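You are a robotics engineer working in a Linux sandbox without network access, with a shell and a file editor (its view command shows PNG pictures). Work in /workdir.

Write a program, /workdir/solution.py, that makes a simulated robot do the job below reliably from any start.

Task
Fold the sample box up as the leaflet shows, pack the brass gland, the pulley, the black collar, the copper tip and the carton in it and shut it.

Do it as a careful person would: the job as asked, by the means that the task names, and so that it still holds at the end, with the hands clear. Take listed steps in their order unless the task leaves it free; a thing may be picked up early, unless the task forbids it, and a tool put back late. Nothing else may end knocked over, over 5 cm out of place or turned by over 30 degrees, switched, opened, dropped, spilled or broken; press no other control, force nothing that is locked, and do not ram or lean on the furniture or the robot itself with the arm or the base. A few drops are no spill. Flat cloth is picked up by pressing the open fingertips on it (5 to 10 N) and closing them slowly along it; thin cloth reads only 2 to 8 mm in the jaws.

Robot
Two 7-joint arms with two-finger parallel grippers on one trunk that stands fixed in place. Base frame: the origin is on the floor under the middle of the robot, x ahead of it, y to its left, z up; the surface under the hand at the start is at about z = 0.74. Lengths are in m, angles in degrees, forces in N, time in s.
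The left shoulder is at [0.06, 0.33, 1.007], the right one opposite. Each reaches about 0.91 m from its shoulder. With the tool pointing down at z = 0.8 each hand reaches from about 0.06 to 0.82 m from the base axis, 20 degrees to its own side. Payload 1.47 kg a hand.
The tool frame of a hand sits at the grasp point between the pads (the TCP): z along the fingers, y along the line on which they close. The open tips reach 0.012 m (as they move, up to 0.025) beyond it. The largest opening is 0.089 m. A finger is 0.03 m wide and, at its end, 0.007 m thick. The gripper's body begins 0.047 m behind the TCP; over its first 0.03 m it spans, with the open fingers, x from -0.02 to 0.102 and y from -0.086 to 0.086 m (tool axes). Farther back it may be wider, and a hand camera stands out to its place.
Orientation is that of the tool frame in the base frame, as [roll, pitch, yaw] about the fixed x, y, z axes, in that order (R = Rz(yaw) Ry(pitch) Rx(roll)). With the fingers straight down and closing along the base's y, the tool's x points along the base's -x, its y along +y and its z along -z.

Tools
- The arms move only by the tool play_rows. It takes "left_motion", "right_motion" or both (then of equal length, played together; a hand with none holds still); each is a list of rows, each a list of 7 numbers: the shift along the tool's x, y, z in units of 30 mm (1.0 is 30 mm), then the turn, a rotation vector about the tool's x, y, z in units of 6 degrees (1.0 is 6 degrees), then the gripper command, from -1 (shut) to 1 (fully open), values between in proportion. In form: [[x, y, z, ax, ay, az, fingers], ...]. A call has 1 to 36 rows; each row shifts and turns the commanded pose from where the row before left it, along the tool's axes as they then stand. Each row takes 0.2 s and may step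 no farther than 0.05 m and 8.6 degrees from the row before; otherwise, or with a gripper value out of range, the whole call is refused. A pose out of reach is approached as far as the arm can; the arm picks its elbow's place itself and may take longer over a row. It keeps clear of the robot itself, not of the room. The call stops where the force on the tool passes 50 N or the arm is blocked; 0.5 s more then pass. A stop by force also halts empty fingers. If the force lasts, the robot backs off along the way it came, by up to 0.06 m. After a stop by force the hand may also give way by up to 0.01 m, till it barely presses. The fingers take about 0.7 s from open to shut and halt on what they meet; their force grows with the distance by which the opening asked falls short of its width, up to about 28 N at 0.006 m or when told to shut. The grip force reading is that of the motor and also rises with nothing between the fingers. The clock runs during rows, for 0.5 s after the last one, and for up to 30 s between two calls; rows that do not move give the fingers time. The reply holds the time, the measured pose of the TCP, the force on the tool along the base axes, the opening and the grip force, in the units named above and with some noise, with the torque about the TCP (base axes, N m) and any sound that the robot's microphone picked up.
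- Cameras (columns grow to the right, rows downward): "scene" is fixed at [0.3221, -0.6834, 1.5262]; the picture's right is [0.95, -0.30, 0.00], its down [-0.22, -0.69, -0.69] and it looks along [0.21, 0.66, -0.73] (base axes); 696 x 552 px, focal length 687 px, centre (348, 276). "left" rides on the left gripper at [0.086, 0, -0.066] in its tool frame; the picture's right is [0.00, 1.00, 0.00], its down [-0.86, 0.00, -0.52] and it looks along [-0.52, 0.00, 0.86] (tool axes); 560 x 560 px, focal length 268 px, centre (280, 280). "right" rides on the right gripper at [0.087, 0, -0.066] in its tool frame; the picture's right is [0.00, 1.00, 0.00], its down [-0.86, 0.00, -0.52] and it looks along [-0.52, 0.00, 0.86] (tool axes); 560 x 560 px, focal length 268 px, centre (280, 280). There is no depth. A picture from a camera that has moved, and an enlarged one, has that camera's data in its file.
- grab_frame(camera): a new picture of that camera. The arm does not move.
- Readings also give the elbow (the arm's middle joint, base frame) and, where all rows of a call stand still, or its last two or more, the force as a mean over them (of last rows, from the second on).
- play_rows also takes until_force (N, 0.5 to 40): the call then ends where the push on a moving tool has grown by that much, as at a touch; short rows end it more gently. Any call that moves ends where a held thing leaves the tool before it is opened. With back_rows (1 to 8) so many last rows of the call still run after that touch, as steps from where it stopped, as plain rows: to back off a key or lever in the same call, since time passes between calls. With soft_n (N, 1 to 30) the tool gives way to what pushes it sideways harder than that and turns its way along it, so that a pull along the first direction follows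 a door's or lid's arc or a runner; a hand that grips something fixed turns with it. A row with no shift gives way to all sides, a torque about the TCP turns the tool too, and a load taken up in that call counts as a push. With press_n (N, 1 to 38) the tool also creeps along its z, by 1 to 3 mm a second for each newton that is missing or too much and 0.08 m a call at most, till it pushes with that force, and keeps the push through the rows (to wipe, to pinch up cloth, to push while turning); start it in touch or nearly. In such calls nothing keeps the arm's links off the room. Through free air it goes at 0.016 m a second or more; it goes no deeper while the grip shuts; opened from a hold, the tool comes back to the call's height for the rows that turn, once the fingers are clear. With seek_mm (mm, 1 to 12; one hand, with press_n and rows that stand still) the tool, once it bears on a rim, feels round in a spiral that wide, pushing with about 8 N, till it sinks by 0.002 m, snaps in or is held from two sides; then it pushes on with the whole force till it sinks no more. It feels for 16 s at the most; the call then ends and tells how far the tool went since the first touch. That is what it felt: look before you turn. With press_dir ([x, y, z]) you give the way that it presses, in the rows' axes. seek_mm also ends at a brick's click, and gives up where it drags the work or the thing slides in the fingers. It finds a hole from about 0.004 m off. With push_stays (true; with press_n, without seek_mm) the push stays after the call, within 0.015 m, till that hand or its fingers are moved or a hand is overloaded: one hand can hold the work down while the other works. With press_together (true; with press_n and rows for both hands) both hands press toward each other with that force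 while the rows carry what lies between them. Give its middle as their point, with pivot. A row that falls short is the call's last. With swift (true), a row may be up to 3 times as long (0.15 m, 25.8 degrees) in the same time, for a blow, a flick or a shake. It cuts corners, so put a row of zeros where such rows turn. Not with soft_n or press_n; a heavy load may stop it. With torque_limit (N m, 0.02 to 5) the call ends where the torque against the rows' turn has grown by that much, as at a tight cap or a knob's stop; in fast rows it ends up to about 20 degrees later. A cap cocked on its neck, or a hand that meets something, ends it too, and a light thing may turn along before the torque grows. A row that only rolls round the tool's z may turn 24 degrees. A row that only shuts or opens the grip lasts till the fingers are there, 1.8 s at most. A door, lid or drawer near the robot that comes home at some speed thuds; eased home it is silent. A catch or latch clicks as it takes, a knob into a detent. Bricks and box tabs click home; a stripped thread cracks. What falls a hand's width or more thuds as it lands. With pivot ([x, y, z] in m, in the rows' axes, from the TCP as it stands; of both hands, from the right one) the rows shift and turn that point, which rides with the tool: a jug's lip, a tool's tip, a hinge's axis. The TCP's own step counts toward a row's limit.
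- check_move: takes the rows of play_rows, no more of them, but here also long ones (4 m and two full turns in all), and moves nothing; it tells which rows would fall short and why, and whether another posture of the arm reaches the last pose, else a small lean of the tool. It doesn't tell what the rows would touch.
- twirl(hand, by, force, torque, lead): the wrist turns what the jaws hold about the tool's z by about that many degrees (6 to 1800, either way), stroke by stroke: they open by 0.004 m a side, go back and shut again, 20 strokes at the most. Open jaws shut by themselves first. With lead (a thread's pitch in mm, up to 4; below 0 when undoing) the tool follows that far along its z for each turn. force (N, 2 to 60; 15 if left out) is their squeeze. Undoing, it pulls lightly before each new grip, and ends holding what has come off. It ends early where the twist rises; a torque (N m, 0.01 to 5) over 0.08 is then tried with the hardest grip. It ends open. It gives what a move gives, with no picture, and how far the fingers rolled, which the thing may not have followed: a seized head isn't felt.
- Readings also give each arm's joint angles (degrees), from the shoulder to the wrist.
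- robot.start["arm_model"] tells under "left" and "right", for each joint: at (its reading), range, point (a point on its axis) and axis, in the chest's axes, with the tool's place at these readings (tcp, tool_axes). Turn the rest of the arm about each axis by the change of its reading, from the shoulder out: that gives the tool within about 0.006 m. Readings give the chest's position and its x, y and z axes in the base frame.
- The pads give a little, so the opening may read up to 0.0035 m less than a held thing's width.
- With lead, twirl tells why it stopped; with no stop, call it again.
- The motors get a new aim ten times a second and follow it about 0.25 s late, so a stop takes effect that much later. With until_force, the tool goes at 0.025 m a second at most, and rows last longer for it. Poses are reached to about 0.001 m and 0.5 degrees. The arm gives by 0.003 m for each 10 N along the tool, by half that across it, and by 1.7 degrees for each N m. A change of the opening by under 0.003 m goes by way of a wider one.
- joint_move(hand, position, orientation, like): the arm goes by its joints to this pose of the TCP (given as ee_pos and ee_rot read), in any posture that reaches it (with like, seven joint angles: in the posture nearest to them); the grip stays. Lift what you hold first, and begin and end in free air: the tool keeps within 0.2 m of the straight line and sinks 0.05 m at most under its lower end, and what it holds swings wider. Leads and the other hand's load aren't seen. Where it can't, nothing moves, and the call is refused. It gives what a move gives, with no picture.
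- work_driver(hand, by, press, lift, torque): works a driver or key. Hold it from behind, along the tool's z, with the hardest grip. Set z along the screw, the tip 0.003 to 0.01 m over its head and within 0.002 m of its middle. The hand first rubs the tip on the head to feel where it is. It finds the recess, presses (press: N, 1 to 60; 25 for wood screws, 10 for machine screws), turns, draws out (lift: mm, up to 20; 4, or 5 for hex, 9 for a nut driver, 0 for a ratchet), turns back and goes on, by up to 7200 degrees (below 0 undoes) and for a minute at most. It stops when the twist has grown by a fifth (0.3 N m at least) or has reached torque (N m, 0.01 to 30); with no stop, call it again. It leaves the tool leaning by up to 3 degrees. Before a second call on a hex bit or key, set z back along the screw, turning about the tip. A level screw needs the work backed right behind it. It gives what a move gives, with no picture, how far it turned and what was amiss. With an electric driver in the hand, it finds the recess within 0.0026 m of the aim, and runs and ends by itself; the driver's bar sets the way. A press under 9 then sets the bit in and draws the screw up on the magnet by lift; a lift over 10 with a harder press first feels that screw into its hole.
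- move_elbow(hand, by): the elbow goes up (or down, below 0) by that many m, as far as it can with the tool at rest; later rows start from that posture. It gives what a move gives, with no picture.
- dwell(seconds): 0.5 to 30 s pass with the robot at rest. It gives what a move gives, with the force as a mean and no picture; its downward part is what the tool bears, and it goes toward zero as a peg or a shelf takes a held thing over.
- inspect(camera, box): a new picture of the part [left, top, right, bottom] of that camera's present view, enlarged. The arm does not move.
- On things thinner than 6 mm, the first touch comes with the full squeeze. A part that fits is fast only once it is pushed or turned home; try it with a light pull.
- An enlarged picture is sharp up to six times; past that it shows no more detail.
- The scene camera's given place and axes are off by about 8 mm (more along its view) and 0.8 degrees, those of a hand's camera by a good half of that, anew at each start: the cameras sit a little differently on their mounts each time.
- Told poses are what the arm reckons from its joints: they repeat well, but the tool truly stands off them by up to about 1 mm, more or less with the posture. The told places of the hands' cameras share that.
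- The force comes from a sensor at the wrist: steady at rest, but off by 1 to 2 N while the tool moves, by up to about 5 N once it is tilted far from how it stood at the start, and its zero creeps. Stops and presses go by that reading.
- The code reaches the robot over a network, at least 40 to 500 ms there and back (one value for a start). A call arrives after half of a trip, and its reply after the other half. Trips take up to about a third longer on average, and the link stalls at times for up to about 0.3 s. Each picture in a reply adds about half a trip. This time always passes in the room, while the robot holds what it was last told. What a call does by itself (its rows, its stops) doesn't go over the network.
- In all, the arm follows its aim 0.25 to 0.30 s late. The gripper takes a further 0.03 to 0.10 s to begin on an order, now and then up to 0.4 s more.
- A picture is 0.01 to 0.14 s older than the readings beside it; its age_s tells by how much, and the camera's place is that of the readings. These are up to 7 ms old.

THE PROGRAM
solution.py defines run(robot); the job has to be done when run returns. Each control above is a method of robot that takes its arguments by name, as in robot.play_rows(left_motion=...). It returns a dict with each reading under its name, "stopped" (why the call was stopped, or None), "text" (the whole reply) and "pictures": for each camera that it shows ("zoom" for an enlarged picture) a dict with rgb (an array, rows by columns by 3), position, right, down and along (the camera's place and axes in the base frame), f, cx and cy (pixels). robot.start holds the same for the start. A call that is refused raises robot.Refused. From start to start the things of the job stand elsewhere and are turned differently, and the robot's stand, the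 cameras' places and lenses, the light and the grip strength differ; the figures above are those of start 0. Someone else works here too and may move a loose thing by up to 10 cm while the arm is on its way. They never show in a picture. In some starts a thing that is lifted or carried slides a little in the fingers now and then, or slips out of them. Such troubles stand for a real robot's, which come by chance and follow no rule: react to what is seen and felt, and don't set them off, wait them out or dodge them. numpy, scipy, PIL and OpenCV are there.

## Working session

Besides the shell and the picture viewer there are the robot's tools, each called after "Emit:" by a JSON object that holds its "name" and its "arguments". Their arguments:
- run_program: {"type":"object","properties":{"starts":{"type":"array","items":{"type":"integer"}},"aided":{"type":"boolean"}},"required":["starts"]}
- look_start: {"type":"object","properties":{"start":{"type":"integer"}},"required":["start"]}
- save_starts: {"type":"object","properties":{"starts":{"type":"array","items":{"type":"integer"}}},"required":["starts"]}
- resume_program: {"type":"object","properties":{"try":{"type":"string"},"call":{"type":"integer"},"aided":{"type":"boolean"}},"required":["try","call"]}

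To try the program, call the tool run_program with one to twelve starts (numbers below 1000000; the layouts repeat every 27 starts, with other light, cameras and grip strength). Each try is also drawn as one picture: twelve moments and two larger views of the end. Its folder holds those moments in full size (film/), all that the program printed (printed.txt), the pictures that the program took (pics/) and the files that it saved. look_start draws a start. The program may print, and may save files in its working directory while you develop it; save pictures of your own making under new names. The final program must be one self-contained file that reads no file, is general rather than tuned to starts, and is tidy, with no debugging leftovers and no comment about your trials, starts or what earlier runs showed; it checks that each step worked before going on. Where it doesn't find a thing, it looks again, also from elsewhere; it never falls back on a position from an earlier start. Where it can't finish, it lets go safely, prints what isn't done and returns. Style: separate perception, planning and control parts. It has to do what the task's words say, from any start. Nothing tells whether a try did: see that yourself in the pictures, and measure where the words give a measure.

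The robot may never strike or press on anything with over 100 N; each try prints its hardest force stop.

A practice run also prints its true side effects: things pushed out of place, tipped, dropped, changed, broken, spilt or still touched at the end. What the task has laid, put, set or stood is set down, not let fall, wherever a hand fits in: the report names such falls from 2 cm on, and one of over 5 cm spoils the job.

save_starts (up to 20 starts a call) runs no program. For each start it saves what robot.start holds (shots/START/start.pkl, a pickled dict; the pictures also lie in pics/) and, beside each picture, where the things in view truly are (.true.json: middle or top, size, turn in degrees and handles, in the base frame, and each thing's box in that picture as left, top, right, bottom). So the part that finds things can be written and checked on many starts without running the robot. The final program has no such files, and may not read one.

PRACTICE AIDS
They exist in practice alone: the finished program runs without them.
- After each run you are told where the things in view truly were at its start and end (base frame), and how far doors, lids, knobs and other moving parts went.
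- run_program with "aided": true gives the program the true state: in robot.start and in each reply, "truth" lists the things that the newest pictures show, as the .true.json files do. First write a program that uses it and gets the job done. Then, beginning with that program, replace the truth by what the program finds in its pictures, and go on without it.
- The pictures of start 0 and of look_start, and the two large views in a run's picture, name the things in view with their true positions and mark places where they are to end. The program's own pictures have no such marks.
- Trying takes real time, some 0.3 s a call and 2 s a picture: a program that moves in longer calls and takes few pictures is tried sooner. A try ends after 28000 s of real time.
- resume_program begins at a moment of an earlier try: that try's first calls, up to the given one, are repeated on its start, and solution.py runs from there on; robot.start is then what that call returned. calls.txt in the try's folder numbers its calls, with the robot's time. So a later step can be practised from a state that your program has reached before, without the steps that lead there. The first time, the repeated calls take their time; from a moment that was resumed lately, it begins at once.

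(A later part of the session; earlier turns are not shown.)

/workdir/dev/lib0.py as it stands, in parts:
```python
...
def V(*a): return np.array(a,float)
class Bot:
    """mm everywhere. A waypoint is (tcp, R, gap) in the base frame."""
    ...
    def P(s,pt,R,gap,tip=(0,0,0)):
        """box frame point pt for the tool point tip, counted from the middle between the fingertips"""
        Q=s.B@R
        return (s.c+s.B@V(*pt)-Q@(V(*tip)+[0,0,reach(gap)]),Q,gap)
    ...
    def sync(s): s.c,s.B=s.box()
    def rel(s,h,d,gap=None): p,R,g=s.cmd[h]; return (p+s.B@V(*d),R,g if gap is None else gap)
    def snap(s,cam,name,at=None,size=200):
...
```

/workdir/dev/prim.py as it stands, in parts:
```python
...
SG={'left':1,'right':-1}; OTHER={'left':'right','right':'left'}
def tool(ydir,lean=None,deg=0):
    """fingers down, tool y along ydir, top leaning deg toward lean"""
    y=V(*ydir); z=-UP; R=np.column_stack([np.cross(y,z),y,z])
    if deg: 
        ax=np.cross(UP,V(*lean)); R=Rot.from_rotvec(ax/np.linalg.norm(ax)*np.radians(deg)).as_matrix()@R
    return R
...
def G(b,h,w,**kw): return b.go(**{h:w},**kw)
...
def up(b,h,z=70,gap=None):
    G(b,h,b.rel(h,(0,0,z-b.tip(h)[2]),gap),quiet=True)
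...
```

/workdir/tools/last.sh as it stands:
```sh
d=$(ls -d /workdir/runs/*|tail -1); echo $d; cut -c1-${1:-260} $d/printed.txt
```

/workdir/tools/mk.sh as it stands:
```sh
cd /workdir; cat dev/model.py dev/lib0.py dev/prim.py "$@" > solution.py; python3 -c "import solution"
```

Emit:
{"name": "resume_program", "arguments": {"try": "024_start11", "call": 58, "aided": true}}

```text
start 11: the program crashed; ended at 173 s after 42 calls; force stops 0; side effects: sample box inner is still touched; picture: runs/028_start11/film.png
truly, at the start (base frame, m): sample box middle [0.503, 0.021, 0.741], turned -101.0 degrees; brass gland middle [0.526, 0.219, 0.753], turned -54.0 degrees; sample box inside top [0.505, 0.021, 0.743], turned -101.0 degrees; pulley middle [0.592, 0.441, 0.75], turned -177.0 degrees; black collar middle [0.609, 0.279, 0.749], turned 46.0 degrees; copper tip middle [0.416, -0.266, 0.755], turned 46.0 degrees; carton middle [0.558, -0.275, 0.751], turned 36.0 degrees; sample box right side middle [0.483, -0.086, 0.741], turned to 0.0 degrees (shut 90.0, open 0.0); sample box right front ear middle [0.39, -0.069, 0.741], turned to -0.0 degrees (shut 90.0, open 0.0); sample box right back ear middle [0.572, -0.103, 0.741], turned to 0.0 degrees (shut 90.0, open 0.0); sample box left front ear middle [0.43, 0.146, 0.741], turned to -0.0 degrees (shut 90.0, open 0.0); sample box left side middle [0.523, 0.128, 0.741], turned to 0.0 degrees (shut 90.0, open 0.0); sample box front wall middle [0.413, 0.038, 0.741], turned to -0.0 degrees (shut 90.0, open 0.0); sample box wall top middle [0.387, 0.043, 0.741], turned to -0.0 degrees (shut 90.0, open 0.0); sample box inner wall middle [0.362, 0.047, 0.741], turned to 0.0 degrees (shut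 90.0, open 0.0); sample box back wall middle [0.593, 0.004, 0.741], turned to -0.0 degrees (shut 90.0, open 0.0)
truly, at the end (base frame, m): sample box middle [0.569, 0.017, 0.742], turned -101.0 degrees; brass gland middle [0.526, 0.219, 0.753], turned -54.0 degrees; sample box inside top [0.571, 0.017, 0.744], turned -101.0 degrees; pulley middle [0.592, 0.441, 0.75], turned -177.0 degrees; black collar middle [0.609, 0.279, 0.749], turned 46.0 degrees; copper tip middle [0.416, -0.266, 0.755], turned 46.0 degrees; carton middle [0.558, -0.275, 0.751], turned 36.0 degrees; sample box inner wall middle [0.449, 0.04, 0.776], turned to 57.4 degrees (shut 90.0, open 0.0); sample box wall top middle [0.455, 0.039, 0.753], turned to 13.1 degrees (shut 90.0, open 0.0); sample box front wall middle [0.48, 0.034, 0.746], turned to 13.1 degrees (shut 90.0, open 0.0); sample box right front ear middle [0.48, -0.037, 0.771], turned to 66.3 degrees (shut 90.0, open 0.0); sample box left side middle [0.587, 0.109, 0.764], turned to 70.4 degrees (shut 90.0, open 0.0); sample box left front ear middle [0.506, 0.1, 0.771], turned to 66.2 degrees (shut 90.0, open 0.0); sample box left back ear middle [0.655, 0.073, 0.773], turned to 69.8 degrees (shut 90.0, open 0.0); sample box back wall middle [0.659, 0.0, 0.743], turned to -1.0 degrees (shut 90.0, open 0.0); sample box right side middle [0.551, -0.075, 0.764], turned to 70.2 degrees (shut 90.0, open 0.0)
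truly, parts that move: sample box right side turns from 90 (shut) to 0 (open) degrees: 0 at the start, 0 to 145.1 on the way, 70.2 at the end; sample box right front ear turns from 90 (shut) to 0 (open) degrees: -0 at the start, -23 to 132.3 on the way, 66.3 at the end; sample box right back ear turns from 90 (shut) to 0 (open) degrees: 0 at the start, -23 to 140.2 on the way, 70.7 at the end; sample box left front ear turns from 90 (shut) to 0 (open) degrees: -0 at the start, -28.2 to 132.1 on the way, 66.2 at the end; sample box left side turns from 90 (shut) to 0 (open) degrees: 0 at the start, 0 to 147.3 on the way, 70.4 at the end; sample box front wall turns from 90 (shut) to 0 (open) degrees: -0 at the start, -0.2 to 83.7 on the way, 13.1 at the end; sample box wall top turns from 90 (shut) to 0 (open) degrees: -0 at the start, -0 to 27.2 on the way, 13.1 at the end; sample box inner wall turns from 90 (shut) to 0 (open) degrees: 0 at the start, 0 to 87.3 on the way, 57.4 at the end
fe=82 rbe=71 box(2,-2,0;1,0)
32 t156 R tip[-73.3 -15.9  43. ] F[-4.2 -5.7 17.2] g52.6  iw=86 wt=22 lbe=70 fw=53 rfe=80 ls=80 lfe=80 rbe=71 box(2,-2,0;1,0)
33 t157 R tip[-79.3 -15.1  36.4] F[-15.8  -9.3  21.1] g55.4  iw=87 wt=25 lbe=70 fw=42 rfe=77 ls=81 lfe=77 rbe=71 box(3,-0,0;1,0)
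34 t158 R tip[-78.  -13.1  29.8] F[-25.3  -8.8  19.5] g55.4  iw=85 wt=25 fw=33 lbe=70 rfe=67 ls=77 lfe=67 rbe=71 box(11,2,0;1,0)
35 t160 R tip[-60.  -12.1  29.3] F[-5.6  0.7  8.2] g58.0  iw=55 wt=16 fw=61 lbe=70 rfe=78 ls=70 lfe=78 rs=70 box(13,3,0;1,0)
36 t160 R tip[-64.3 -12.1  26.7] F[-6.8  4.2 10.1] g58.0  iw=61 wt=16 fw=56 lbe=70 rfe=75 ls=70 lfe=75 rbe=71 box(13,3,0;1,0)
37 t162 R tip[-68.5 -12.7  24.3] F[-4.2  0.2  6. ] g57.6  iw=66 wt=16 fw=50 lbe=70 rfe=72 ls=70 lfe=72 rbe=71 box(12,2,0;1,0)
38 t163 R tip[-70.1 -12.7  23. ] F[-7.1 -1.5  9.3] g57.6  iw=68 wt=17 fw=48 lbe=70 rfe=70 ls=70 lfe=70 rbe=71 box(12,2,0;1,0)
39 t164 R tip[-73.1 -12.5  19.7] F[-12.6  -4.3  13.9] g57.6  iw=72 wt=18 fw=43 lbe=70 rfe=67 ls=70 lfe=67 rbe=71 box(12,2,0;1,0)
40 t166 R tip[-75.5 -12.8  16.7] F[-16.5  -5.4  15.7] g57.6  iw=75 wt=20 fw=38 lbe=70 rfe=67 ls=70 lfe=66 rbe=71 box(12,2,0;1,0)
41 t172 R tip[-75.5 -12.7  16.4] F[-16.3  -5.1  14.8] g57.6  iw=75 wt=20 fw=38 lbe=70 rfe=67 ls=70 lfe=66 rbe=71 box(13,3,0;1,0)
stopped in row 2 (right hand): the held thing left the tool; the commanded pose is now the measured one
42 t173 L tip[42.5 35.6 59.4] F[-0.1  0.1 -0.2] g0.0 STOP row 2 (the held thing left the tool; the comma iw=58 wt=13 fw=13 rfe=66 ls=70 lfe=66 lbe=70 bw=-1 rs=70 box(51,2,1;1,1)
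   !! hands clearance 0
Traceback (most recent call last):
  File "solution.py", line 275, in run
    b=Bot(robot); frontlift(b); roll(b)
                                ~~~~^^^
  File "solution.py", line 268, in roll
    G(b,'left',[b.P((-64,66,80),RH,0),b.P((-64,66,56),RH,0)])
    ~^^^^^^^^^^^^^^^^^^^^^^^^^^^^^^^^^^^^^^^^^^^^^^^^^^^^^^^^
  File "solution.py", line 170, in G
    def G(b,h,w,**kw): return b.go(**{h:w},**kw)
                              ~~~~^^^^^^^^^^^^^^
  File "solution.py", line 104, in go
    if cl<2 and not getattr(s,'touch',False): raise RuntimeError('hands meet')
                                              ^^^^^^^^^^^^^^^^^^^^^^^^^^^^^^^^
RuntimeError: hands meet
```

```bash
cd /workdir && sh tools/last.sh 150 | head -34 | tail -20
```

```text
19 t138 R tip[-113.8  -14.9   35.7] F[-3.6 -1.   0.7] g60.8  iw=36 lbe=70 wt=15 fw=4 rfe=66 ls=74 lfe=66 rbe=71 box(1,0,0;1,0)
20 t140 R tip[-101.3  -14.4   42.8] F[-4.  -0.1  1. ] g50.4  iw=49 lbe=70 wt=21 fw=9 rfe=66 ls=74 lfe=66 rbe=71 box(1,-1,0;1,0)
21 t141 R tip[-100.3  -15.2   44.6] F[-3.6  0.4  0. ] g41.0  iw=51 lbe=70 wt=22 fw=11 rfe=66 ls=74 lfe=66 rbe=71 box(2,-1,0;1,0)
22 t143 R tip[-96.5 -15.8  51.7] F[-3.3  0.3 -0.5] g31.0  iw=53 lbe=70 wt=23 fw=20 ls=74 rfe=66 lfe=66 rbe=71 box(2,-1,0;1,0)
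23 t144 R tip[-82.6 -15.4  61.1] F[-3.5 -0.9  1.1] g24.5  iw=55 lbe=70 wt=24 fw=36 ls=74 rfe=66 lfe=66 rbe=71 box(2,-2,0;1,0)
24 t144 R tip[-62.4 -14.9  62.6] F[-3.  -1.9  3. ] g24.1  iw=64 lbe=70 wt=27 fw=50 ls=70 rfe=71 lfe=71 rbe=71 box(2,-2,0;1,0)
25 t145 R tip[-46.5 -14.2  60.7] F[-2.5 -3.5  9.3] g24.1  iw=69 lbe=70 wt=27 fw=65 ls=70 rfe=90 lfe=90 rbe=71 box(2,-1,0;1,0)
26 t146 R tip[-37.1 -14.1  51.5] F[ 0.9 -1.8 11.4] g26.6  iw=67 lbe=70 wt=26 fw=84 rfe=116 ls=75 lfe=116 rs=75 box(2,-1,0;1,0)
27 t148 R tip[-44.  -12.8  58.7] F[ 5.8 -3.6 22.2] g0.0  iw=76 lbe=70 wt=24 fw=70 ls=75 rfe=98 lfe=98 rbe=71 box(2,-1,0;1,0)
stopped in row 1 (right hand): the held thing left the tool; the commanded pose is now the measured one
28 t150 R tip[-48.3 -12.8  61.3] F[-0.9 -0.5  2.1] g0.0 STOP row 1 (the held thing left the tool; the comma iw=75 lbe=70 wt=24 fw=68 ls=75 rfe=90 lfe=
29 t150 R tip[-48.2 -12.7  60.5] F[ 2.7 -0.6 13.5] g0.4  iw=76 lbe=70 wt=23 fw=68 ls=75 rfe=91 lfe=90 rbe=71 box(2,-1,0;1,0)
30 t154 R tip[-76.  -13.2  57.4] F[1.7 2.1 9.5] g53.3  iw=81 wt=22 lbe=70 fw=66 ls=78 rfe=90 lfe=90 rbe=71 box(2,-2,0;1,0)
31 t155 R tip[-68.4 -14.1  51.1] F[3.1 2.2 9.8] g49.0  iw=84 wt=22 lbe=70 fw=60 rfe=82 ls=80 lfe=82 rbe=71 box(2,-2,0;1,0)
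32 t156 R tip[-73.3 -15.9  43. ] F[-4.2 -5.7 17.2] g52.6  iw=86 wt=22 lbe=70 fw=53 rfe=80 ls=80 lfe=80 rbe=71 box(2,-2,0;1,0)
33 t157 R tip[-79.3 -15.1  36.4] F[-15.8  -9.3  21.1] g55.4  iw=87 wt=25 lbe=70 fw=42 rfe=77 ls=81 lfe=77 rbe=71 box(3,-0,0;1,0)
34 t158 R tip[-78.  -13.1  29.8] F[-25.3  -8.8  19.5] g55.4  iw=85 wt=25 fw=33 lbe=70 rfe=67 ls=77 lfe=67 rbe=71 box(11,2,0;1,0)
35 t160 R tip[-60.  -12.1  29.3] F[-5.6  0.7  8.2] g58.0  iw=55 wt=16 fw=61 lbe=70 rfe=78 ls=70 lfe=78 rs=70 box(13,3,0;1,0)
36 t160 R tip[-64.3 -12.1  26.7] F[-6.8  4.2 10.1] g58.0  iw=61 wt=16 fw=56 lbe=70 rfe=75 ls=70 lfe=75 rbe=71 box(13,3,0;1,0)
37 t162 R tip[-68.5 -12.7  24.3] F[-4.2  0.2  6. ] g57.6  iw=66 wt=16 fw=50 lbe=70 rfe=72 ls=70 lfe=72 rbe=71 box(12,2,0;1,0)
```

```bash
cd /workdir && grep -n "" runs/028_start11/printed.txt | cut -c1-120 | head -14; cat > dev/e10.py <<'EOF'
def pinch_side(b,h,u=10):
    s=SG[h]; R=tool((0,-1,0),(0,s,0),0)
    G(b,h,[b.P((u,s*60,75),R,50),b.P((u,s*90,75),R,50),b.P((u,s*90,16),R,50)],quiet=True)
    G(b,h,[b.P((u,s*np.interp(g,(10,40),(86.6,90)),16),R,g) for g in (40,30,20,10,0,0)],quiet=True)
    G(b,h,[b.rel(h,(0,0,0))]*6,press_n=15,push_stays=True)
def roll(b):
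    h='right'; w=c_edge(b,0,24,60); b.off=np.zeros(3)
    G(b,h,[(w[0]-b.B@V(8,0,0),*w[1:]),w])
    G(b,h,[c_edge(b,p/16,p,60) for p in (32,40,48,56)]+[c_edge(b,p/16,p,50) for p in (64,72)])
    for a,p in ((15,72),(35,72),(55,74),(75,78),(92,84),(93,100),(93,118),(92,132)):
        G(b,h,[c_f(b,-1,a,p,30,36)])
    G(b,h,[c_f(b,-1,85,90,32,36),c_f(b,-1,65,60,32,36),c_f(b,-1,40,45,32,50)])
    up(b,h,95)
    b.snap('scene','g1',(-40,0,30),260)
def run(robot):
    b=Bot(robot); up(b,'left',75); pinch_side(b,'left'); b.sync(); roll(b)
EOF
sh tools/mk.sh dev/e10.py
```

```text
1:4 t117 L tip[ 33.5 -12.8   3.5] F[-9.1  5.3 30.5] g0.0  rbe=71 lbe=70 rs=74 ls=74 rfe=66 box(3,-1,0;0,0)
2:6 t120 R tip[-141.3  -10.5    3.8] F[ 0.1  0.1 -0.3] g60.1 STOP row 3 ( changed by as muc rbe=71 rfe=66 lbe=70 rs=74 l
3:8 t123 R tip[-132.7  -10.5    3.9] F[-0.7  0.2  0.4] g60.1 STOP row 5 ( changed by as muc rbe=71 rfe=66 lbe=70 rs=74 l
4:9 t124 R tip[-129.6  -10.2    3.9] F[-9.9 -1.5  2.7] g61.9  rbe=71 rfe=66 lbe=70 rs=74 lfe=66 box(3,-0,0;-0,0)
5:  edge at [-159.4  -10.4    1.2]
6:10 t126 R tip[-126.9  -10.5   13.1] F[-11.3  -0.7   0.5] g61.9  iw=4 wt=4 fw=2 rbe=71 rfe=66 lbe=70 rs=74 lfe=66 box(4
7:11 t128 R tip[-121.4  -10.3   25.3] F[-12.4   0.    2.2] g62.3  iw=11 wt=11 fw=3 rbe=71 rfe=66 lbe=70 rs=74 lfe=66 box
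8:12 t129 R tip[-112.9   -9.9   35.9] F[-10.5  -1.3   4.7] g62.3  iw=25 wt=20 rbe=71 rfe=66 lbe=70 rs=74 lfe=66 box(6,-1
9:13 t131 R tip[-100.7   -9.8   44.5] F[-8.4 -3.1  8.3] g61.9  iw=46 wt=20 rbe=71 rfe=66 lbe=70 rs=74 lfe=66 box(6,-1,0;
10:14 t132 R tip[-136.8  -10.8   41.5] F[ 0.1  0.1 -0.4] g60.1  iw=18 wt=5 rbe=71 lbe=70 rs=74 rfe=66 ls=74 box(6,-1,0;-
11:   resync [ 0.7 -0.7 -6.3]
12:17 t136 L tip[44.8 40.6  2.5] F[-7.1  3.4 24.6] g0.0  lbe=70 iw=18 wt=5 ls=74 rfe=66 rbe=71 lfe=66 box(-2,8,0;-1,0)
13:18 t137 R tip[-129.8  -14.4   10.5] F[ 0.1  0.  -0.3] g60.1  iw=18 wt=6 lbe=70 ls=74 rfe=66 lfe=66 rbe=71 box(0,0,0;1
14:19 t138 R tip[-113.8  -14.9   35.7] F[-3.6 -1.   0.7] g60.8  iw=36 lbe=70 wt=15 fw=4 rfe=66 ls=74 lfe=66 rbe=71 box(1
```

Emit:
{"name": "resume_program", "arguments": {"try": "028_start11", "call": 72, "aided": true}}

```text
start 11: the program crashed; ended at 146 s after 10 calls; force stops 0; side effects: sample box left side is still touched; picture: runs/029_start11/film.png
truly, at the start (base frame, m): sample box middle [0.503, 0.021, 0.741], turned -101.0 degrees; brass gland middle [0.526, 0.219, 0.753], turned -54.0 degrees; sample box inside top [0.505, 0.021, 0.743], turned -101.0 degrees; pulley middle [0.592, 0.441, 0.75], turned -177.0 degrees; black collar middle [0.609, 0.279, 0.749], turned 46.0 degrees; copper tip middle [0.416, -0.266, 0.755], turned 46.0 degrees; carton middle [0.558, -0.275, 0.751], turned 36.0 degrees; sample box right side middle [0.483, -0.086, 0.741], turned to 0.0 degrees (shut 90.0, open 0.0); sample box right front ear middle [0.39, -0.069, 0.741], turned to -0.0 degrees (shut 90.0, open 0.0); sample box right back ear middle [0.572, -0.103, 0.741], turned to 0.0 degrees (shut 90.0, open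 0.0); sample box left front ear middle [0.43, 0.146, 0.741], turned to -0.0 degrees (shut 90.0, open 0.0); sample box left side middle [0.523, 0.128, 0.741], turned to 0.0 degrees (shut 90.0, open 0.0); sample box front wall middle [0.413, 0.038, 0.741], turned to -0.0 degrees (shut 90.0, open 0.0); sample box wall top middle [0.387, 0.043, 0.741], turned to -0.0 degrees (shut 90.0, open 0.0); sample box inner wall middle [0.362, 0.047, 0.741], turned to 0.0 degrees (shut 90.0, open 0.0); sample box back wall middle [0.593, 0.004, 0.741], turned to -0.0 degrees (shut 90.0, open 0.0)
truly, at the end (base frame, m): sample box middle [0.517, 0.017, 0.741], turned -100.0 degrees; brass gland middle [0.526, 0.219, 0.753], turned -54.0 degrees; sample box inside top [0.519, 0.016, 0.743], turned -100.0 degrees; black collar middle [0.609, 0.279, 0.749], turned 46.0 degrees; copper tip middle [0.416, -0.266, 0.755], turned 46.0 degrees; carton middle [0.558, -0.275, 0.751], turned 36.0 degrees; sample box left side middle [0.533, 0.102, 0.764], turned to 90.3 degrees (shut 90.0, open 0.0); sample box left back ear middle [0.601, 0.065, 0.764], turned to 70.0 degrees (shut 90.0, open 0.0); sample box right front ear middle [0.429, -0.036, 0.77], turned to 66.3 degrees (shut 90.0, open 0.0); sample box left front ear middle [0.452, 0.09, 0.764], turned to 66.7 degrees (shut 90.0, open 0.0); sample box front wall middle [0.427, 0.033, 0.742], turned to -0.0 degrees (shut 90.0, open 0.0); sample box right side middle [0.5, -0.075, 0.763], turned to 73.7 degrees (shut 90.0, open 0.0); sample box wall top middle [0.401, 0.038, 0.742], turned to 10.4 degrees (shut 90.0, open 0.0); sample box back wall middle [0.607, 0.0, 0.741], turned to 0.1 degrees (shut 90.0, open 0.0); sample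 box inner wall middle [0.38, 0.042, 0.755], turned to 22.1 degrees (shut 90.0, open 0.0); sample box right back ear middle [0.577, -0.065, 0.77], turned to 70.8 degrees (shut 90.0, open 0.0)
truly, parts that move: sample box right side turns from 90 (shut) to 0 (open) degrees: 0 at the start, 0 to 73.8 on the way, 73.7 at the end; sample box right front ear turns from 90 (shut) to 0 (open) degrees: -0 at the start, -0 to 66.3 on the way, 66.3 at the end; sample box right back ear turns from 90 (shut) to 0 (open) degrees: 0 at the start, 0 to 70.9 on the way, 70.8 at the end; sample box left front ear turns from 90 (shut) to 0 (open) degrees: -0 at the start, -0 to 66.7 on the way, 66.7 at the end; sample box left side turns from 90 (shut) to 0 (open) degrees: 0 at the start, 0 to 90.6 on the way, 90.3 at the end; sample box front wall turns from 90 (shut) to 0 (open) degrees: -0 at the start, -0.2 to 8.5 on the way, -0 at the end; sample box wall top turns from 90 (shut) to 0 (open) degrees: -0 at the start, -0 to 10.4 on the way, 10.4 at the end; sample box inner wall turns from 90 (shut) to 0 (open) degrees: 0 at the start, 0 to 49.8 on the way, 22.1 at the end
   off left [-3.9  5.1 -4.9]
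4 t139 L tip[10.2 87.  17.7] F[-3.3  2.2 14.2] g2.9  ls=91 iw=18 lbe=70 lfe=66 rbe=71 rs=74 box(-5,1,0;0,0)
5 t140 R tip[-129.2  -13.7   10.5] F[-0.6  0.4 -0.3] g60.1  ls=91 iw=18 lbe=70 lfe=66 rs=74 rbe=71 box(0,-1,0;0,0)
6 t142 R tip[-106.   -16.1   40.2] F[-3.3 -0.9 -0.3] g50.0  ls=90 iw=44 fw=7 lbe=70 lfe=66 rs=74 rbe=71 box(2,-2,0;1,0)
7 t143 R tip[-104.   -16.7   48. ] F[-3.3 -0.2 -1.9] g36.7  ls=89 iw=50 lbe=70 fw=8 lfe=67 rs=74 rbe=71 box(2,-2,0;1,0)
8 t144 R tip[-83.7 -16.1  64. ] F[-0.1  0.4 -0.4] g36.0  ls=90 lbe=70 iw=22 lfe=67 rs=74 rbe=71 box(3,-1,0;1,0)
9 t145 R tip[-61.5 -14.3  71.3] F[ 0.   0.3 -0.1] g36.0  ls=90 lbe=70 lfe=67 iw=22 rs=74 rbe=71 box(3,-1,0;1,0)
10 t146 R tip[-36.6 -14.   67.9] F[-0.3  0.4 -0.5] g36.0  ls=90 lbe=70 lfe=67 rs=74 iw=22 rbe=71 box(3,-1,0;1,0)
   !! hands clearance 2
Traceback (most recent call last):
  File "solution.py", line 252, in run
    b=Bot(robot); up(b,'left',75); pinch_side(b,'left'); b.sync(); roll(b)
                                                                   ~~~~^^^
  File "solution.py", line 247, in roll
    G(b,h,[c_f(b,-1,a,p,30,36)])
    ~^^^^^^^^^^^^^^^^^^^^^^^^^^^
  File "solution.py", line 170, in G
    def G(b,h,w,**kw): return b.go(**{h:w},**kw)
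                              ~~~~^^^^^^^^^^^^^^
  File "solution.py", line 104, in go
    if cl<2 and not getattr(s,'touch',False): raise RuntimeError('hands meet')
                                              ^^^^^^^^^^^^^^^^^^^^^^^^^^^^^^^^
RuntimeError: hands meet
```

```bash
cd /workdir && ls && wc -l dev/*.py && ls runs | tail -40
```

```text
dev
pics
runs
shots
solution.py
start0
tools
   25 dev/e1.py
   16 dev/e10.py
   27 dev/e2.py
   12 dev/e3.py
   15 dev/e4.py
   26 dev/e5.py
   17 dev/e6.py
    8 dev/e7.py
   39 dev/e8.py
   39 dev/e9.py
  113 dev/lib0.py
   47 dev/model.py
   76 dev/prim.py
  460 total
002_start0
004_start1
005_start11
006_start11
007_start11
008_start11
009_start11
010_start11
011_start11
012_start1
013_start11
014_start11
015_start11
016_start11
017_start11
018_start11
019_start11
020_start11
021_start11
022_start11
023_start11
024_start11
025_start11
026_start11
027_start11
028_start11
029_start11
```

```bash
cd /workdir && cat dev/model.py dev/lib0.py dev/prim.py
```

```text
import numpy as np, cv2, itertools
from scipy.spatial import cKDTree, ConvexHull
def reach(gap): return 59.1+55*np.sqrt(1-((gap/2-9)/55)**2)+61-150
def boxv(x,y,z): return np.array(list(itertools.product(x,y,z)),float)
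def gripper(g):
    """convex parts in the tool frame"""
    t=reach(g); P={}
    for s in(-1,1):
        h=g/2
        P[f'fing{s}']=np.vstack([boxv((-15,15),(s*h,s*(h+6)),(t,t-42)),boxv((-11,11),(s*h,s*(h+13)),(t-9,)),boxv((-11,11),(s*(h+4),s*(h+44)),(t-58,t-70))])
        P[f'kn{s}']=np.vstack([boxv((-14,14),(s*(h+4),s*(h+42)),(t-58,t-70)),boxv((-14,14),(s*14,s*48),(-78,-98))])
    P['body']=np.vstack([boxv((-22,22),(-47,47),(-47,)),boxv((-30,30),(-50,50),(-100,)),boxv((-38,38),(-42,42),(-150,))])
    P['back']=boxv((-52,-28),(-16,16),(-80,-122))
    P['cam']=boxv((72,104),(-14,14),(-60,-93))
    P['strut']=np.vstack([boxv((80,90),(-6,6),(-80,-88)),boxv((28,),(-6,6),(-100,-118))])
    P['wrist']=boxv((-42,42),(-42,42),(-150,-290))
    return P
_cloud={}
def cloud(g):
    g=round(g/4)*4
    if g not in _cloud:
        pts=[]
        for v in gripper(g).values():
            for tri in v[ConvexHull(v,qhull_options='QJ').simplices]:
                n=int(max(np.linalg.norm(tri-np.roll(tri,1,0),axis=1))/6)+1
                i,j=np.meshgrid(np.arange(n+1),np.arange(n+1)); m=i+j<=n
                pts.append(tri[0]+np.outer(i[m]/n,tri[1]-tri[0])+np.outer(j[m]/n,tri[2]-tri[0]))
        p=np.vstack(pts); p=p[np.unique(np.round(p/4).astype(int),axis=0,return_index=True)[1]]
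        _cloud[g]=(p,cKDTree(p))
    return _cloud[g]
def clearance(a,b):
    if np.linalg.norm(a[0]-b[0])>420: return 99
    p=(cloud(a[2])[0]@a[1].T+a[0]-b[0])@b[1]
    return min(99,cloud(b[2])[1].query(p,distance_upper_bound=40)[0].min())
def edges(v):
    H=ConvexHull(v,qhull_options='QJ'); E=set()
    for i,s in enumerate(H.simplices):
        for j,nb in enumerate(H.neighbors[i]):
            if H.equations[i,:3]@H.equations[nb,:3]<0.999: E.add(tuple(sorted(np.delete(s,j))))
    return E
def project(pic,P):
    d=P-np.asarray(pic['position'])*1000; z=d@np.asarray(pic['along'])
    return np.stack([pic['cx']+pic['f']*(d@np.asarray(pic['right']))/z, pic['cy']+pic['f']*(d@np.asarray(pic['down']))/z],-1)
def draw(im,pic,parts,p,R,col=(255,0,0),off=(0,0)):
    for v in parts.values():
        q=project(pic,v@R.T+p)+off
        for a,b in edges(v): cv2.line(im,tuple(int(x) for x in q[a]),tuple(int(x) for x in q[b]),col,1,cv2.LINE_AA)
import time, re, numpy as np
from PIL import Image
from scipy.spatial.transform import Rotation as Rot
np.set_printoptions(precision=1,suppress=True,linewidth=200)
def rpy(r): return Rot.from_euler('xyz',r,degrees=True).as_matrix()
def rz(a): return Rot.from_euler('z',a,degrees=True).as_matrix()
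def rx(a): return Rot.from_euler('x',a,degrees=True).as_matrix()
def ry(a): return Rot.from_euler('y',a,degrees=True).as_matrix()
def sind(a): return np.sin(np.radians(a))
def cosd(a): return np.cos(np.radians(a))
DOWN=np.diag([-1.,1,-1])
def reach(gap): return 59.1+55*np.sqrt(1-((gap/2-9)/55)**2)+61-150
def V(*a): return np.array(a,float)
class Bot:
    """mm everywhere. A waypoint is (tcp, R, gap) in the base frame."""
    def __init__(s,robot):
        s.r=robot; s.last=robot.start; s.T={}; s.upd(robot.start); s.n=0; s.both=False; s.dirty={'left','right'}
        s.cmd={h:(*s.meas(h),min(89,robot.start[h+'_finger_gap']*1000)) for h in('left','right')}
        for h in s.cmd:
            F=np.array(robot.start[h+'_ft_force']); s.cmd[h]=(s.cmd[h][0]-0.6*F,*s.cmd[h][1:])
        s.scene=robot.start.get('pictures',{}).get('scene')
        if 'sample box' not in s.T: s.scene=s.upd(robot.grab_frame(camera='scene'))['pictures']['scene']
        s.c,s.B=s.box()
    def upd(s,o):
        if 'left_ee_pos' in o: s.last=o
        if o.get('truth'):
            s.T={k:t for k,t in s.T.items() if k=='sample box'}
            for t in o['truth']: s.T[t['name']]=t
        return o
    def meas(s,h): return np.array(s.last[h+'_ee_pos'])*1000,rpy(s.last[h+'_ee_rot'])
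    def F(s,h): return s.B.T@np.array(s.last[h+'_ft_force'])
    def rows(s,h,wps):
        p,R,_=s.cmd[h]; out=[]
        for (q,Q,g) in wps:
            out.append([float(x) for x in list(R.T@(q-p)/30)+list(np.degrees(Rot.from_matrix(R.T@Q).as_rotvec())/6)+[np.clip(g/44.5-1,-1,1)]]); p,R=q,Q
        return out
    def P(s,pt,R,gap,tip=(0,0,0)):
        """box frame point pt for the tool point tip, counted from the middle between the fingertips"""
        Q=s.B@R
        return (s.c+s.B@V(*pt)-Q@(V(*tip)+[0,0,reach(gap)]),Q,gap)
    def tip(s,h,tip=(0,0,0)):
        p,R=s.meas(h); return s.B.T@(p+R@(V(*tip)+[0,0,reach(s.last[h+'_finger_gap']*1000)])-s.c)
    def dense(s,h,wps,step,ang,frm=None):
        out=[]; p,R,g0=frm or s.cmd[h]
        for q,Q,g in wps:
            rv=Rot.from_matrix(R.T@Q).as_rotvec()
            n=max(1,int(np.ceil(max(np.linalg.norm(q-p)/step,np.degrees(np.linalg.norm(rv))/ang)-1e-6)))
            out+=[(p+(q-p)*k/n,R@Rot.from_rotvec(rv*k/n).as_matrix(),g0+(g-g0)*k/n) for k in range(1,n+1)]
            p,R,g0=q,Q,g
        return out
    def go(s,left=None,right=None,step=40,ang=8,quiet=False,**kw):
        D={h:s.dense(h,w if isinstance(w,list) else [w],step,ang) for h,w in(('left',left),('right',right)) if w is not None}
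        n=max(len(w) for w in D.values())
        for h in D: D[h]+=[D[h][-1]]*(n-len(D[h]))
        cl=min(clearance(*[D[h][k] if h in D else (*s.meas(h),s.cmd[h][2]) for h in('left','right')]) for k in sorted(set(list(range(0,n,2))+[n-1])))
        if cl<10: print('   !! hands clearance %.0f'%cl)
        if cl<2 and not getattr(s,'touch',False): raise RuntimeError('hands meet')
        for i in range(0,n,36):
            part={h:w[i:i+36] for h,w in D.items()}
            o=s.upd(s.r.play_rows(**{h+'_motion':s.rows(h,w) for h,w in part.items()},**kw)); s.n+=1
            m=re.search(r'row (\d+)',o['stopped'] or '')
            for h,w in part.items():
                if o['stopped'] and m:
                    k=int(m.group(1))-1; a=w[k-1] if k else s.cmd[h]; e=w[k]
                    if 'on the row' in o['stopped']:
                        best=None
                        for j in range(k+1):
                            a=w[j-1] if j else s.cmd[h]; e=w[j]
                            d=e[0]-a[0]; f=np.clip((s.meas(h)[0]-a[0])@d/max(d@d,1e-9),0,1); q=a[0]+f*d
                            dist=np.linalg.norm(q-s.meas(h)[0])
                            if best is None or dist<=best[0]+1e-6: best=(dist,(q,a[1]@Rot.from_rotvec(f*Rot.from_matrix(a[1].T@e[1]).as_rotvec()).as_matrix(),e[2]))
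                        s.cmd[h]=best[1]
                    else: s.cmd[h]=(*s.meas(h),e[2])
                else:
                    s.cmd[h]=w[-1]
                    if 'press_n' in kw:
                        p,R,g=w[-1]; z=R@V(*kw.get('press_dir',(0,0,1))); z/=np.linalg.norm(z); s.cmd[h]=(p+z*(z@(s.meas(h)[0]-p)-0.5*z@np.array(o[h+'_ft_force'])),R,g); s.dirty.add(h)
                    else:
                        p,R,g=w[-1]; F=np.array(o[h+'_ft_force']); f=np.linalg.norm(F); e=s.meas(h)[0]-0.6*F*(f>1.2)-p
                        if re.search('out of reach|would meet|short',o['text']): s.report(D,o); raise RuntimeError(f'off {h} {e}')
                        if f<1.2: s.cmd[h]=(p+(1 if np.linalg.norm(e)>1.2 else 0.25)*e,R,g)
                        elif np.linalg.norm(e)>3+0.4*f: print('   resync',e); s.cmd[h]=(p+e,R,g)
                        if f<1.2 and np.linalg.norm(e)>4: print('   off',h,e)
            if o['stopped'] and 'held thing' in o['stopped']: print(o['stopped'])
            if not quiet or o['stopped']: s.report(('left','right') if s.both else D,o)
            if o['stopped']: break
        return o
    def report(s,hs,o):
        extra=[l for l in o['text'].split('\n') if not re.match(r'(left|right)(_| joints allow)|chest|time_s|stopped',l)]
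        print(s.n,'t%.0f'%o['time_s'],*[f"{h[0].upper()} tip{s.tip(h)} F{s.F(h)} g{o[h+'_finger_gap']*1000:.1f}" for h in hs],('STOP '+o['stopped'][11:18]+o['stopped'][31:70].replace('the force on the tool','') if o['stopped'] else ''),s.angles(),*extra)
    def angles(s): 
        sh=lambda n:''.join(w[0] for w in n[11:].split())
        c,B=s.box(); d=s.B.T@(c-s.c); b=s.T['sample box']
        return ' '.join(f"{sh(n)}={t['now']:.0f}" for n,t in s.T.items() if 'now' in t and abs(t['now'])>0.5)+f" box({d[0]:.0f},{d[1]:.0f},{b['centre'][2]*1000-741:.0f};{np.degrees(np.arctan2((s.B.T@B)[1,0],(s.B.T@B)[0,0])):.0f},{b['tilt']})"
    def box(s):
        b=s.T['sample box']; c=np.array(b['centre'])*1000; c[2]=740
        T=s.T; yaw=b['yaw']+90
        for n1,n2,k in(('left side','right side',-90),('back wall','front wall',0)):
            if 'sample box '+n1 in T and 'sample box '+n2 in T:
                d=np.array(T['sample box '+n1]['pivot'])-T['sample box '+n2]['pivot']; y=np.degrees(np.arctan2(d[1],d[0]))+k
                if abs((y-yaw+180)%360-180)<1.2: yaw=yaw+((y-yaw+180)%360-180)/2
        return c,rz(yaw)
    def sync(s): s.c,s.B=s.box()
    def rel(s,h,d,gap=None): p,R,g=s.cmd[h]; return (p+s.B@V(*d),R,g if gap is None else gap)
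    def snap(s,cam,name,at=None,size=200):
        box=None
        if at is not None:
            s.scene=s.scene or s.upd(s.r.grab_frame(camera='scene'))['pictures']['scene']
            pic=s.scene; d=(s.c+s.B@V(*at))/1000-pic['position']; z=d@pic['along']
            x=pic['cx']+pic['f']*(d@pic['right'])/z; y=pic['cy']+pic['f']*(d@pic['down'])/z; r=pic['f']*size/2000/z
            box=[int(max(0,x-r*1.26)),int(max(0,y-r)),int(min(696,x+r*1.26)),int(min(552,y+r))]
        o=s.upd(s.r.inspect(camera=cam,box=box) if box else s.r.grab_frame(camera=cam)); s.n+=1
        pic=list(o['pictures'].values())[0]; Image.fromarray(pic['rgb']).save(name+'.png'); return pic
UP=V(0,0,1)
SG={'left':1,'right':-1}; OTHER={'left':'right','right':'left'}
def tool(ydir,lean=None,deg=0):
    """fingers down, tool y along ydir, top leaning deg toward lean"""
    y=V(*ydir); z=-UP; R=np.column_stack([np.cross(y,z),y,z])
    if deg: 
        ax=np.cross(UP,V(*lean)); R=Rot.from_rotvec(ax/np.linalg.norm(ax)*np.radians(deg)).as_matrix()@R
    return R
def tdir(b,h,d): return [float(x) for x in b.cmd[h][1].T@b.B@V(*d)]
def G(b,h,w,**kw): return b.go(**{h:w},**kw)
def hold(b,h,u,v,R,n=25,gap=0,hi=70):
    G(b,h,[b.P((u,v,hi),R,gap),b.P((u,v,7),R,gap)],quiet=True)
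    G(b,h,[b.rel(h,(0,0,0))]*7,press_n=n,push_stays=True,press_dir=tdir(b,h,-UP))
def up(b,h,z=70,gap=None):
    G(b,h,b.rel(h,(0,0,z-b.tip(h)[2]),gap),quiet=True)
def padtip(R,e,gap): return (0,np.sign(R[:,1]@e)*gap/2,0)
def flift(b,h,H,e,L,R,angles=(15,30,45,60),N=13,gap=60,hi=70):
    H=V(*H); e=V(*e); tp=padtip(R,e,gap); start=H+e*(L+7); start[2]=0
    G(b,h,[b.P(start+UP*hi,R,gap,tp),b.P(start+UP*5,R,gap,tp)],quiet=True)
    G(b,h,b.rel(h,(0,0,-9)),until_force=2,step=3)
    G(b,h,b.rel(h,(0,0,-0.5)),quiet=True)
    G(b,h,b.rel(h,-e*14),until_force=5,step=3)
    G(b,h,[b.rel(h,(0,0,0))]*5,press_n=N,press_dir=tdir(b,h,-e))
    print('  edge at',b.tip(h,tp))
    arc=lambda a:L*(e*cosd(a)+UP*sind(a)); a0=0
    for a1 in angles:
        m=(a0+a1)/2
        G(b,h,[b.rel(h,arc(a)-arc(a0)) for a in np.linspace(a0,a1,5)[1:]],press_n=N,press_dir=tdir(b,h,-arc(m)/L)); a0=a1
def padpush(b,H,e,L,R,a,s=10,gap=60):
    H=V(*H); e=V(*e); tp=padtip(R,e,gap); back=-R[:,2]
    beta=np.degrees(np.arctan2(back@UP,back@e)); d=e*cosd(a)+UP*sind(a); m=e*sind(a)-UP*cosd(a)
    p=H+1.5*m+(L*d-s*back if a<beta else (L-s)*d)
    if a>beta: p=p+m*0+(0 if a<beta+90 else 0)
    return b.P(p,R,gap,tp)
def side(b,h):
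    s=SG[h]; o=OTHER[h]; e=V(0,s,0); H=(0,86.6*s,1.5); R=tool((0,1,0),e,6)
    b.go(**{h:b.P((0,150*s,80),R,60),o:b.P((0,-50*s,80),tool((0,1,0),-e,12),0)},quiet=True)
    hold(b,o,0,-50*s,tool((0,1,0),-e,12)); b.sync()
    flift(b,h,H,e,44.6,R)
    w=padpush(b,H,e,44.6,R,28); 
    G(b,h,[b.rel(h,e*36),(w[0]+b.B@e*6,*w[1:])])
    RG=lambda a:(tool((0,1,0),e,np.interp(a,(90,135),(6,16))),a,10,np.interp(a,(50,100),(60,26)))
    G(b,h,[padpush(b,H,e,44.6,*RG(a)) for a in np.arange(28,141,8)])
    G(b,h,[b.rel(h,(0,0,0))]*8,press_n=18,press_dir=tdir(b,h,-e*sind(138)+UP*cosd(138)))
    G(b,h,[padpush(b,H,e,44.6,*RG(a)[:3],26) for a in np.arange(130,55,-12)])
    up(b,h,80)
def ear(b,h,f,amax=140):
    s=SG[h]; R=tool((0,1,0),(0,s,0),5)
    H=V(65.6*f,s*89,0); e=V(f,0,0); n=V(0,-s,0); r=(42 if f<0 else 38)
    def at(a,clear=0):
        d=e*cosd(a)+n*sind(a); m=e*sind(a)-n*cosd(a)
        half=V(13*np.sign(m[0]),15*np.sign(m[1]),0)
        p=H+d*r+m*(1.5+clear+half@m)+UP*27
        return p
    p0=at(0,25)
    G(b,h,[b.P(p0+UP*45,R,0),b.P(p0,R,0)],quiet=True)
    G(b,h,[b.P(at(a),R,0) for a in np.arange(0,amax+1,10)])
    G(b,h,[b.P(at(a),R,0) for a in np.arange(amax-15,49,-15)],quiet=True)
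    up(b,h,72); b.report([h],b.last)
def chain(a,phi,d,wt=None):
    """point on the outer face of the inner wall (u,w), its outward normal"""
    D=lambda x:V(-cosd(x),sind(x))
    if wt is None: wt=np.interp(phi,(0,44,100,150,180),(0,20,24,26,58))
    p=V(-69.1,1.5)+44.9*D(a)+6.8*D(a+wt)+d*D(a+phi); n=D(a+phi-90)
    return p+1.5*n,n
RL=lambda l:tool((-1,0,0),(-1,0,0),l)
def c_edge(b,a,phi,gap,s=11,l=6,v=-15):
    p,n=chain(a,phi,42.4); return b.P((p[0]+s*sind(l),v,p[1]-s*cosd(l)),RL(l),gap,(0,gap/2,0))
def c_f(b,k,a,phi,d,gap,l=6,v=-15,wt=None):
    p,n=chain(a,phi,d,wt); return b.P((p[0],v,p[1]),RL(l),gap,(0,-k*gap/2,0))
def servo(b,h,wps,lim=6,**kw):
    off=getattr(b,'off',np.zeros(3))
    o=G(b,h,[(p+off,R,g) for p,R,g in wps],**kw)
    if o['stopped'] and 'held thing' in o['stopped']: o=G(b,h,[(wps[-1][0]+off,*wps[-1][1:])],**kw)
    e=b.cmd[h][0]-b.meas(h)[0]; b.off=e*min(1,lim/max(np.linalg.norm(e),1e-6))
    return o
```

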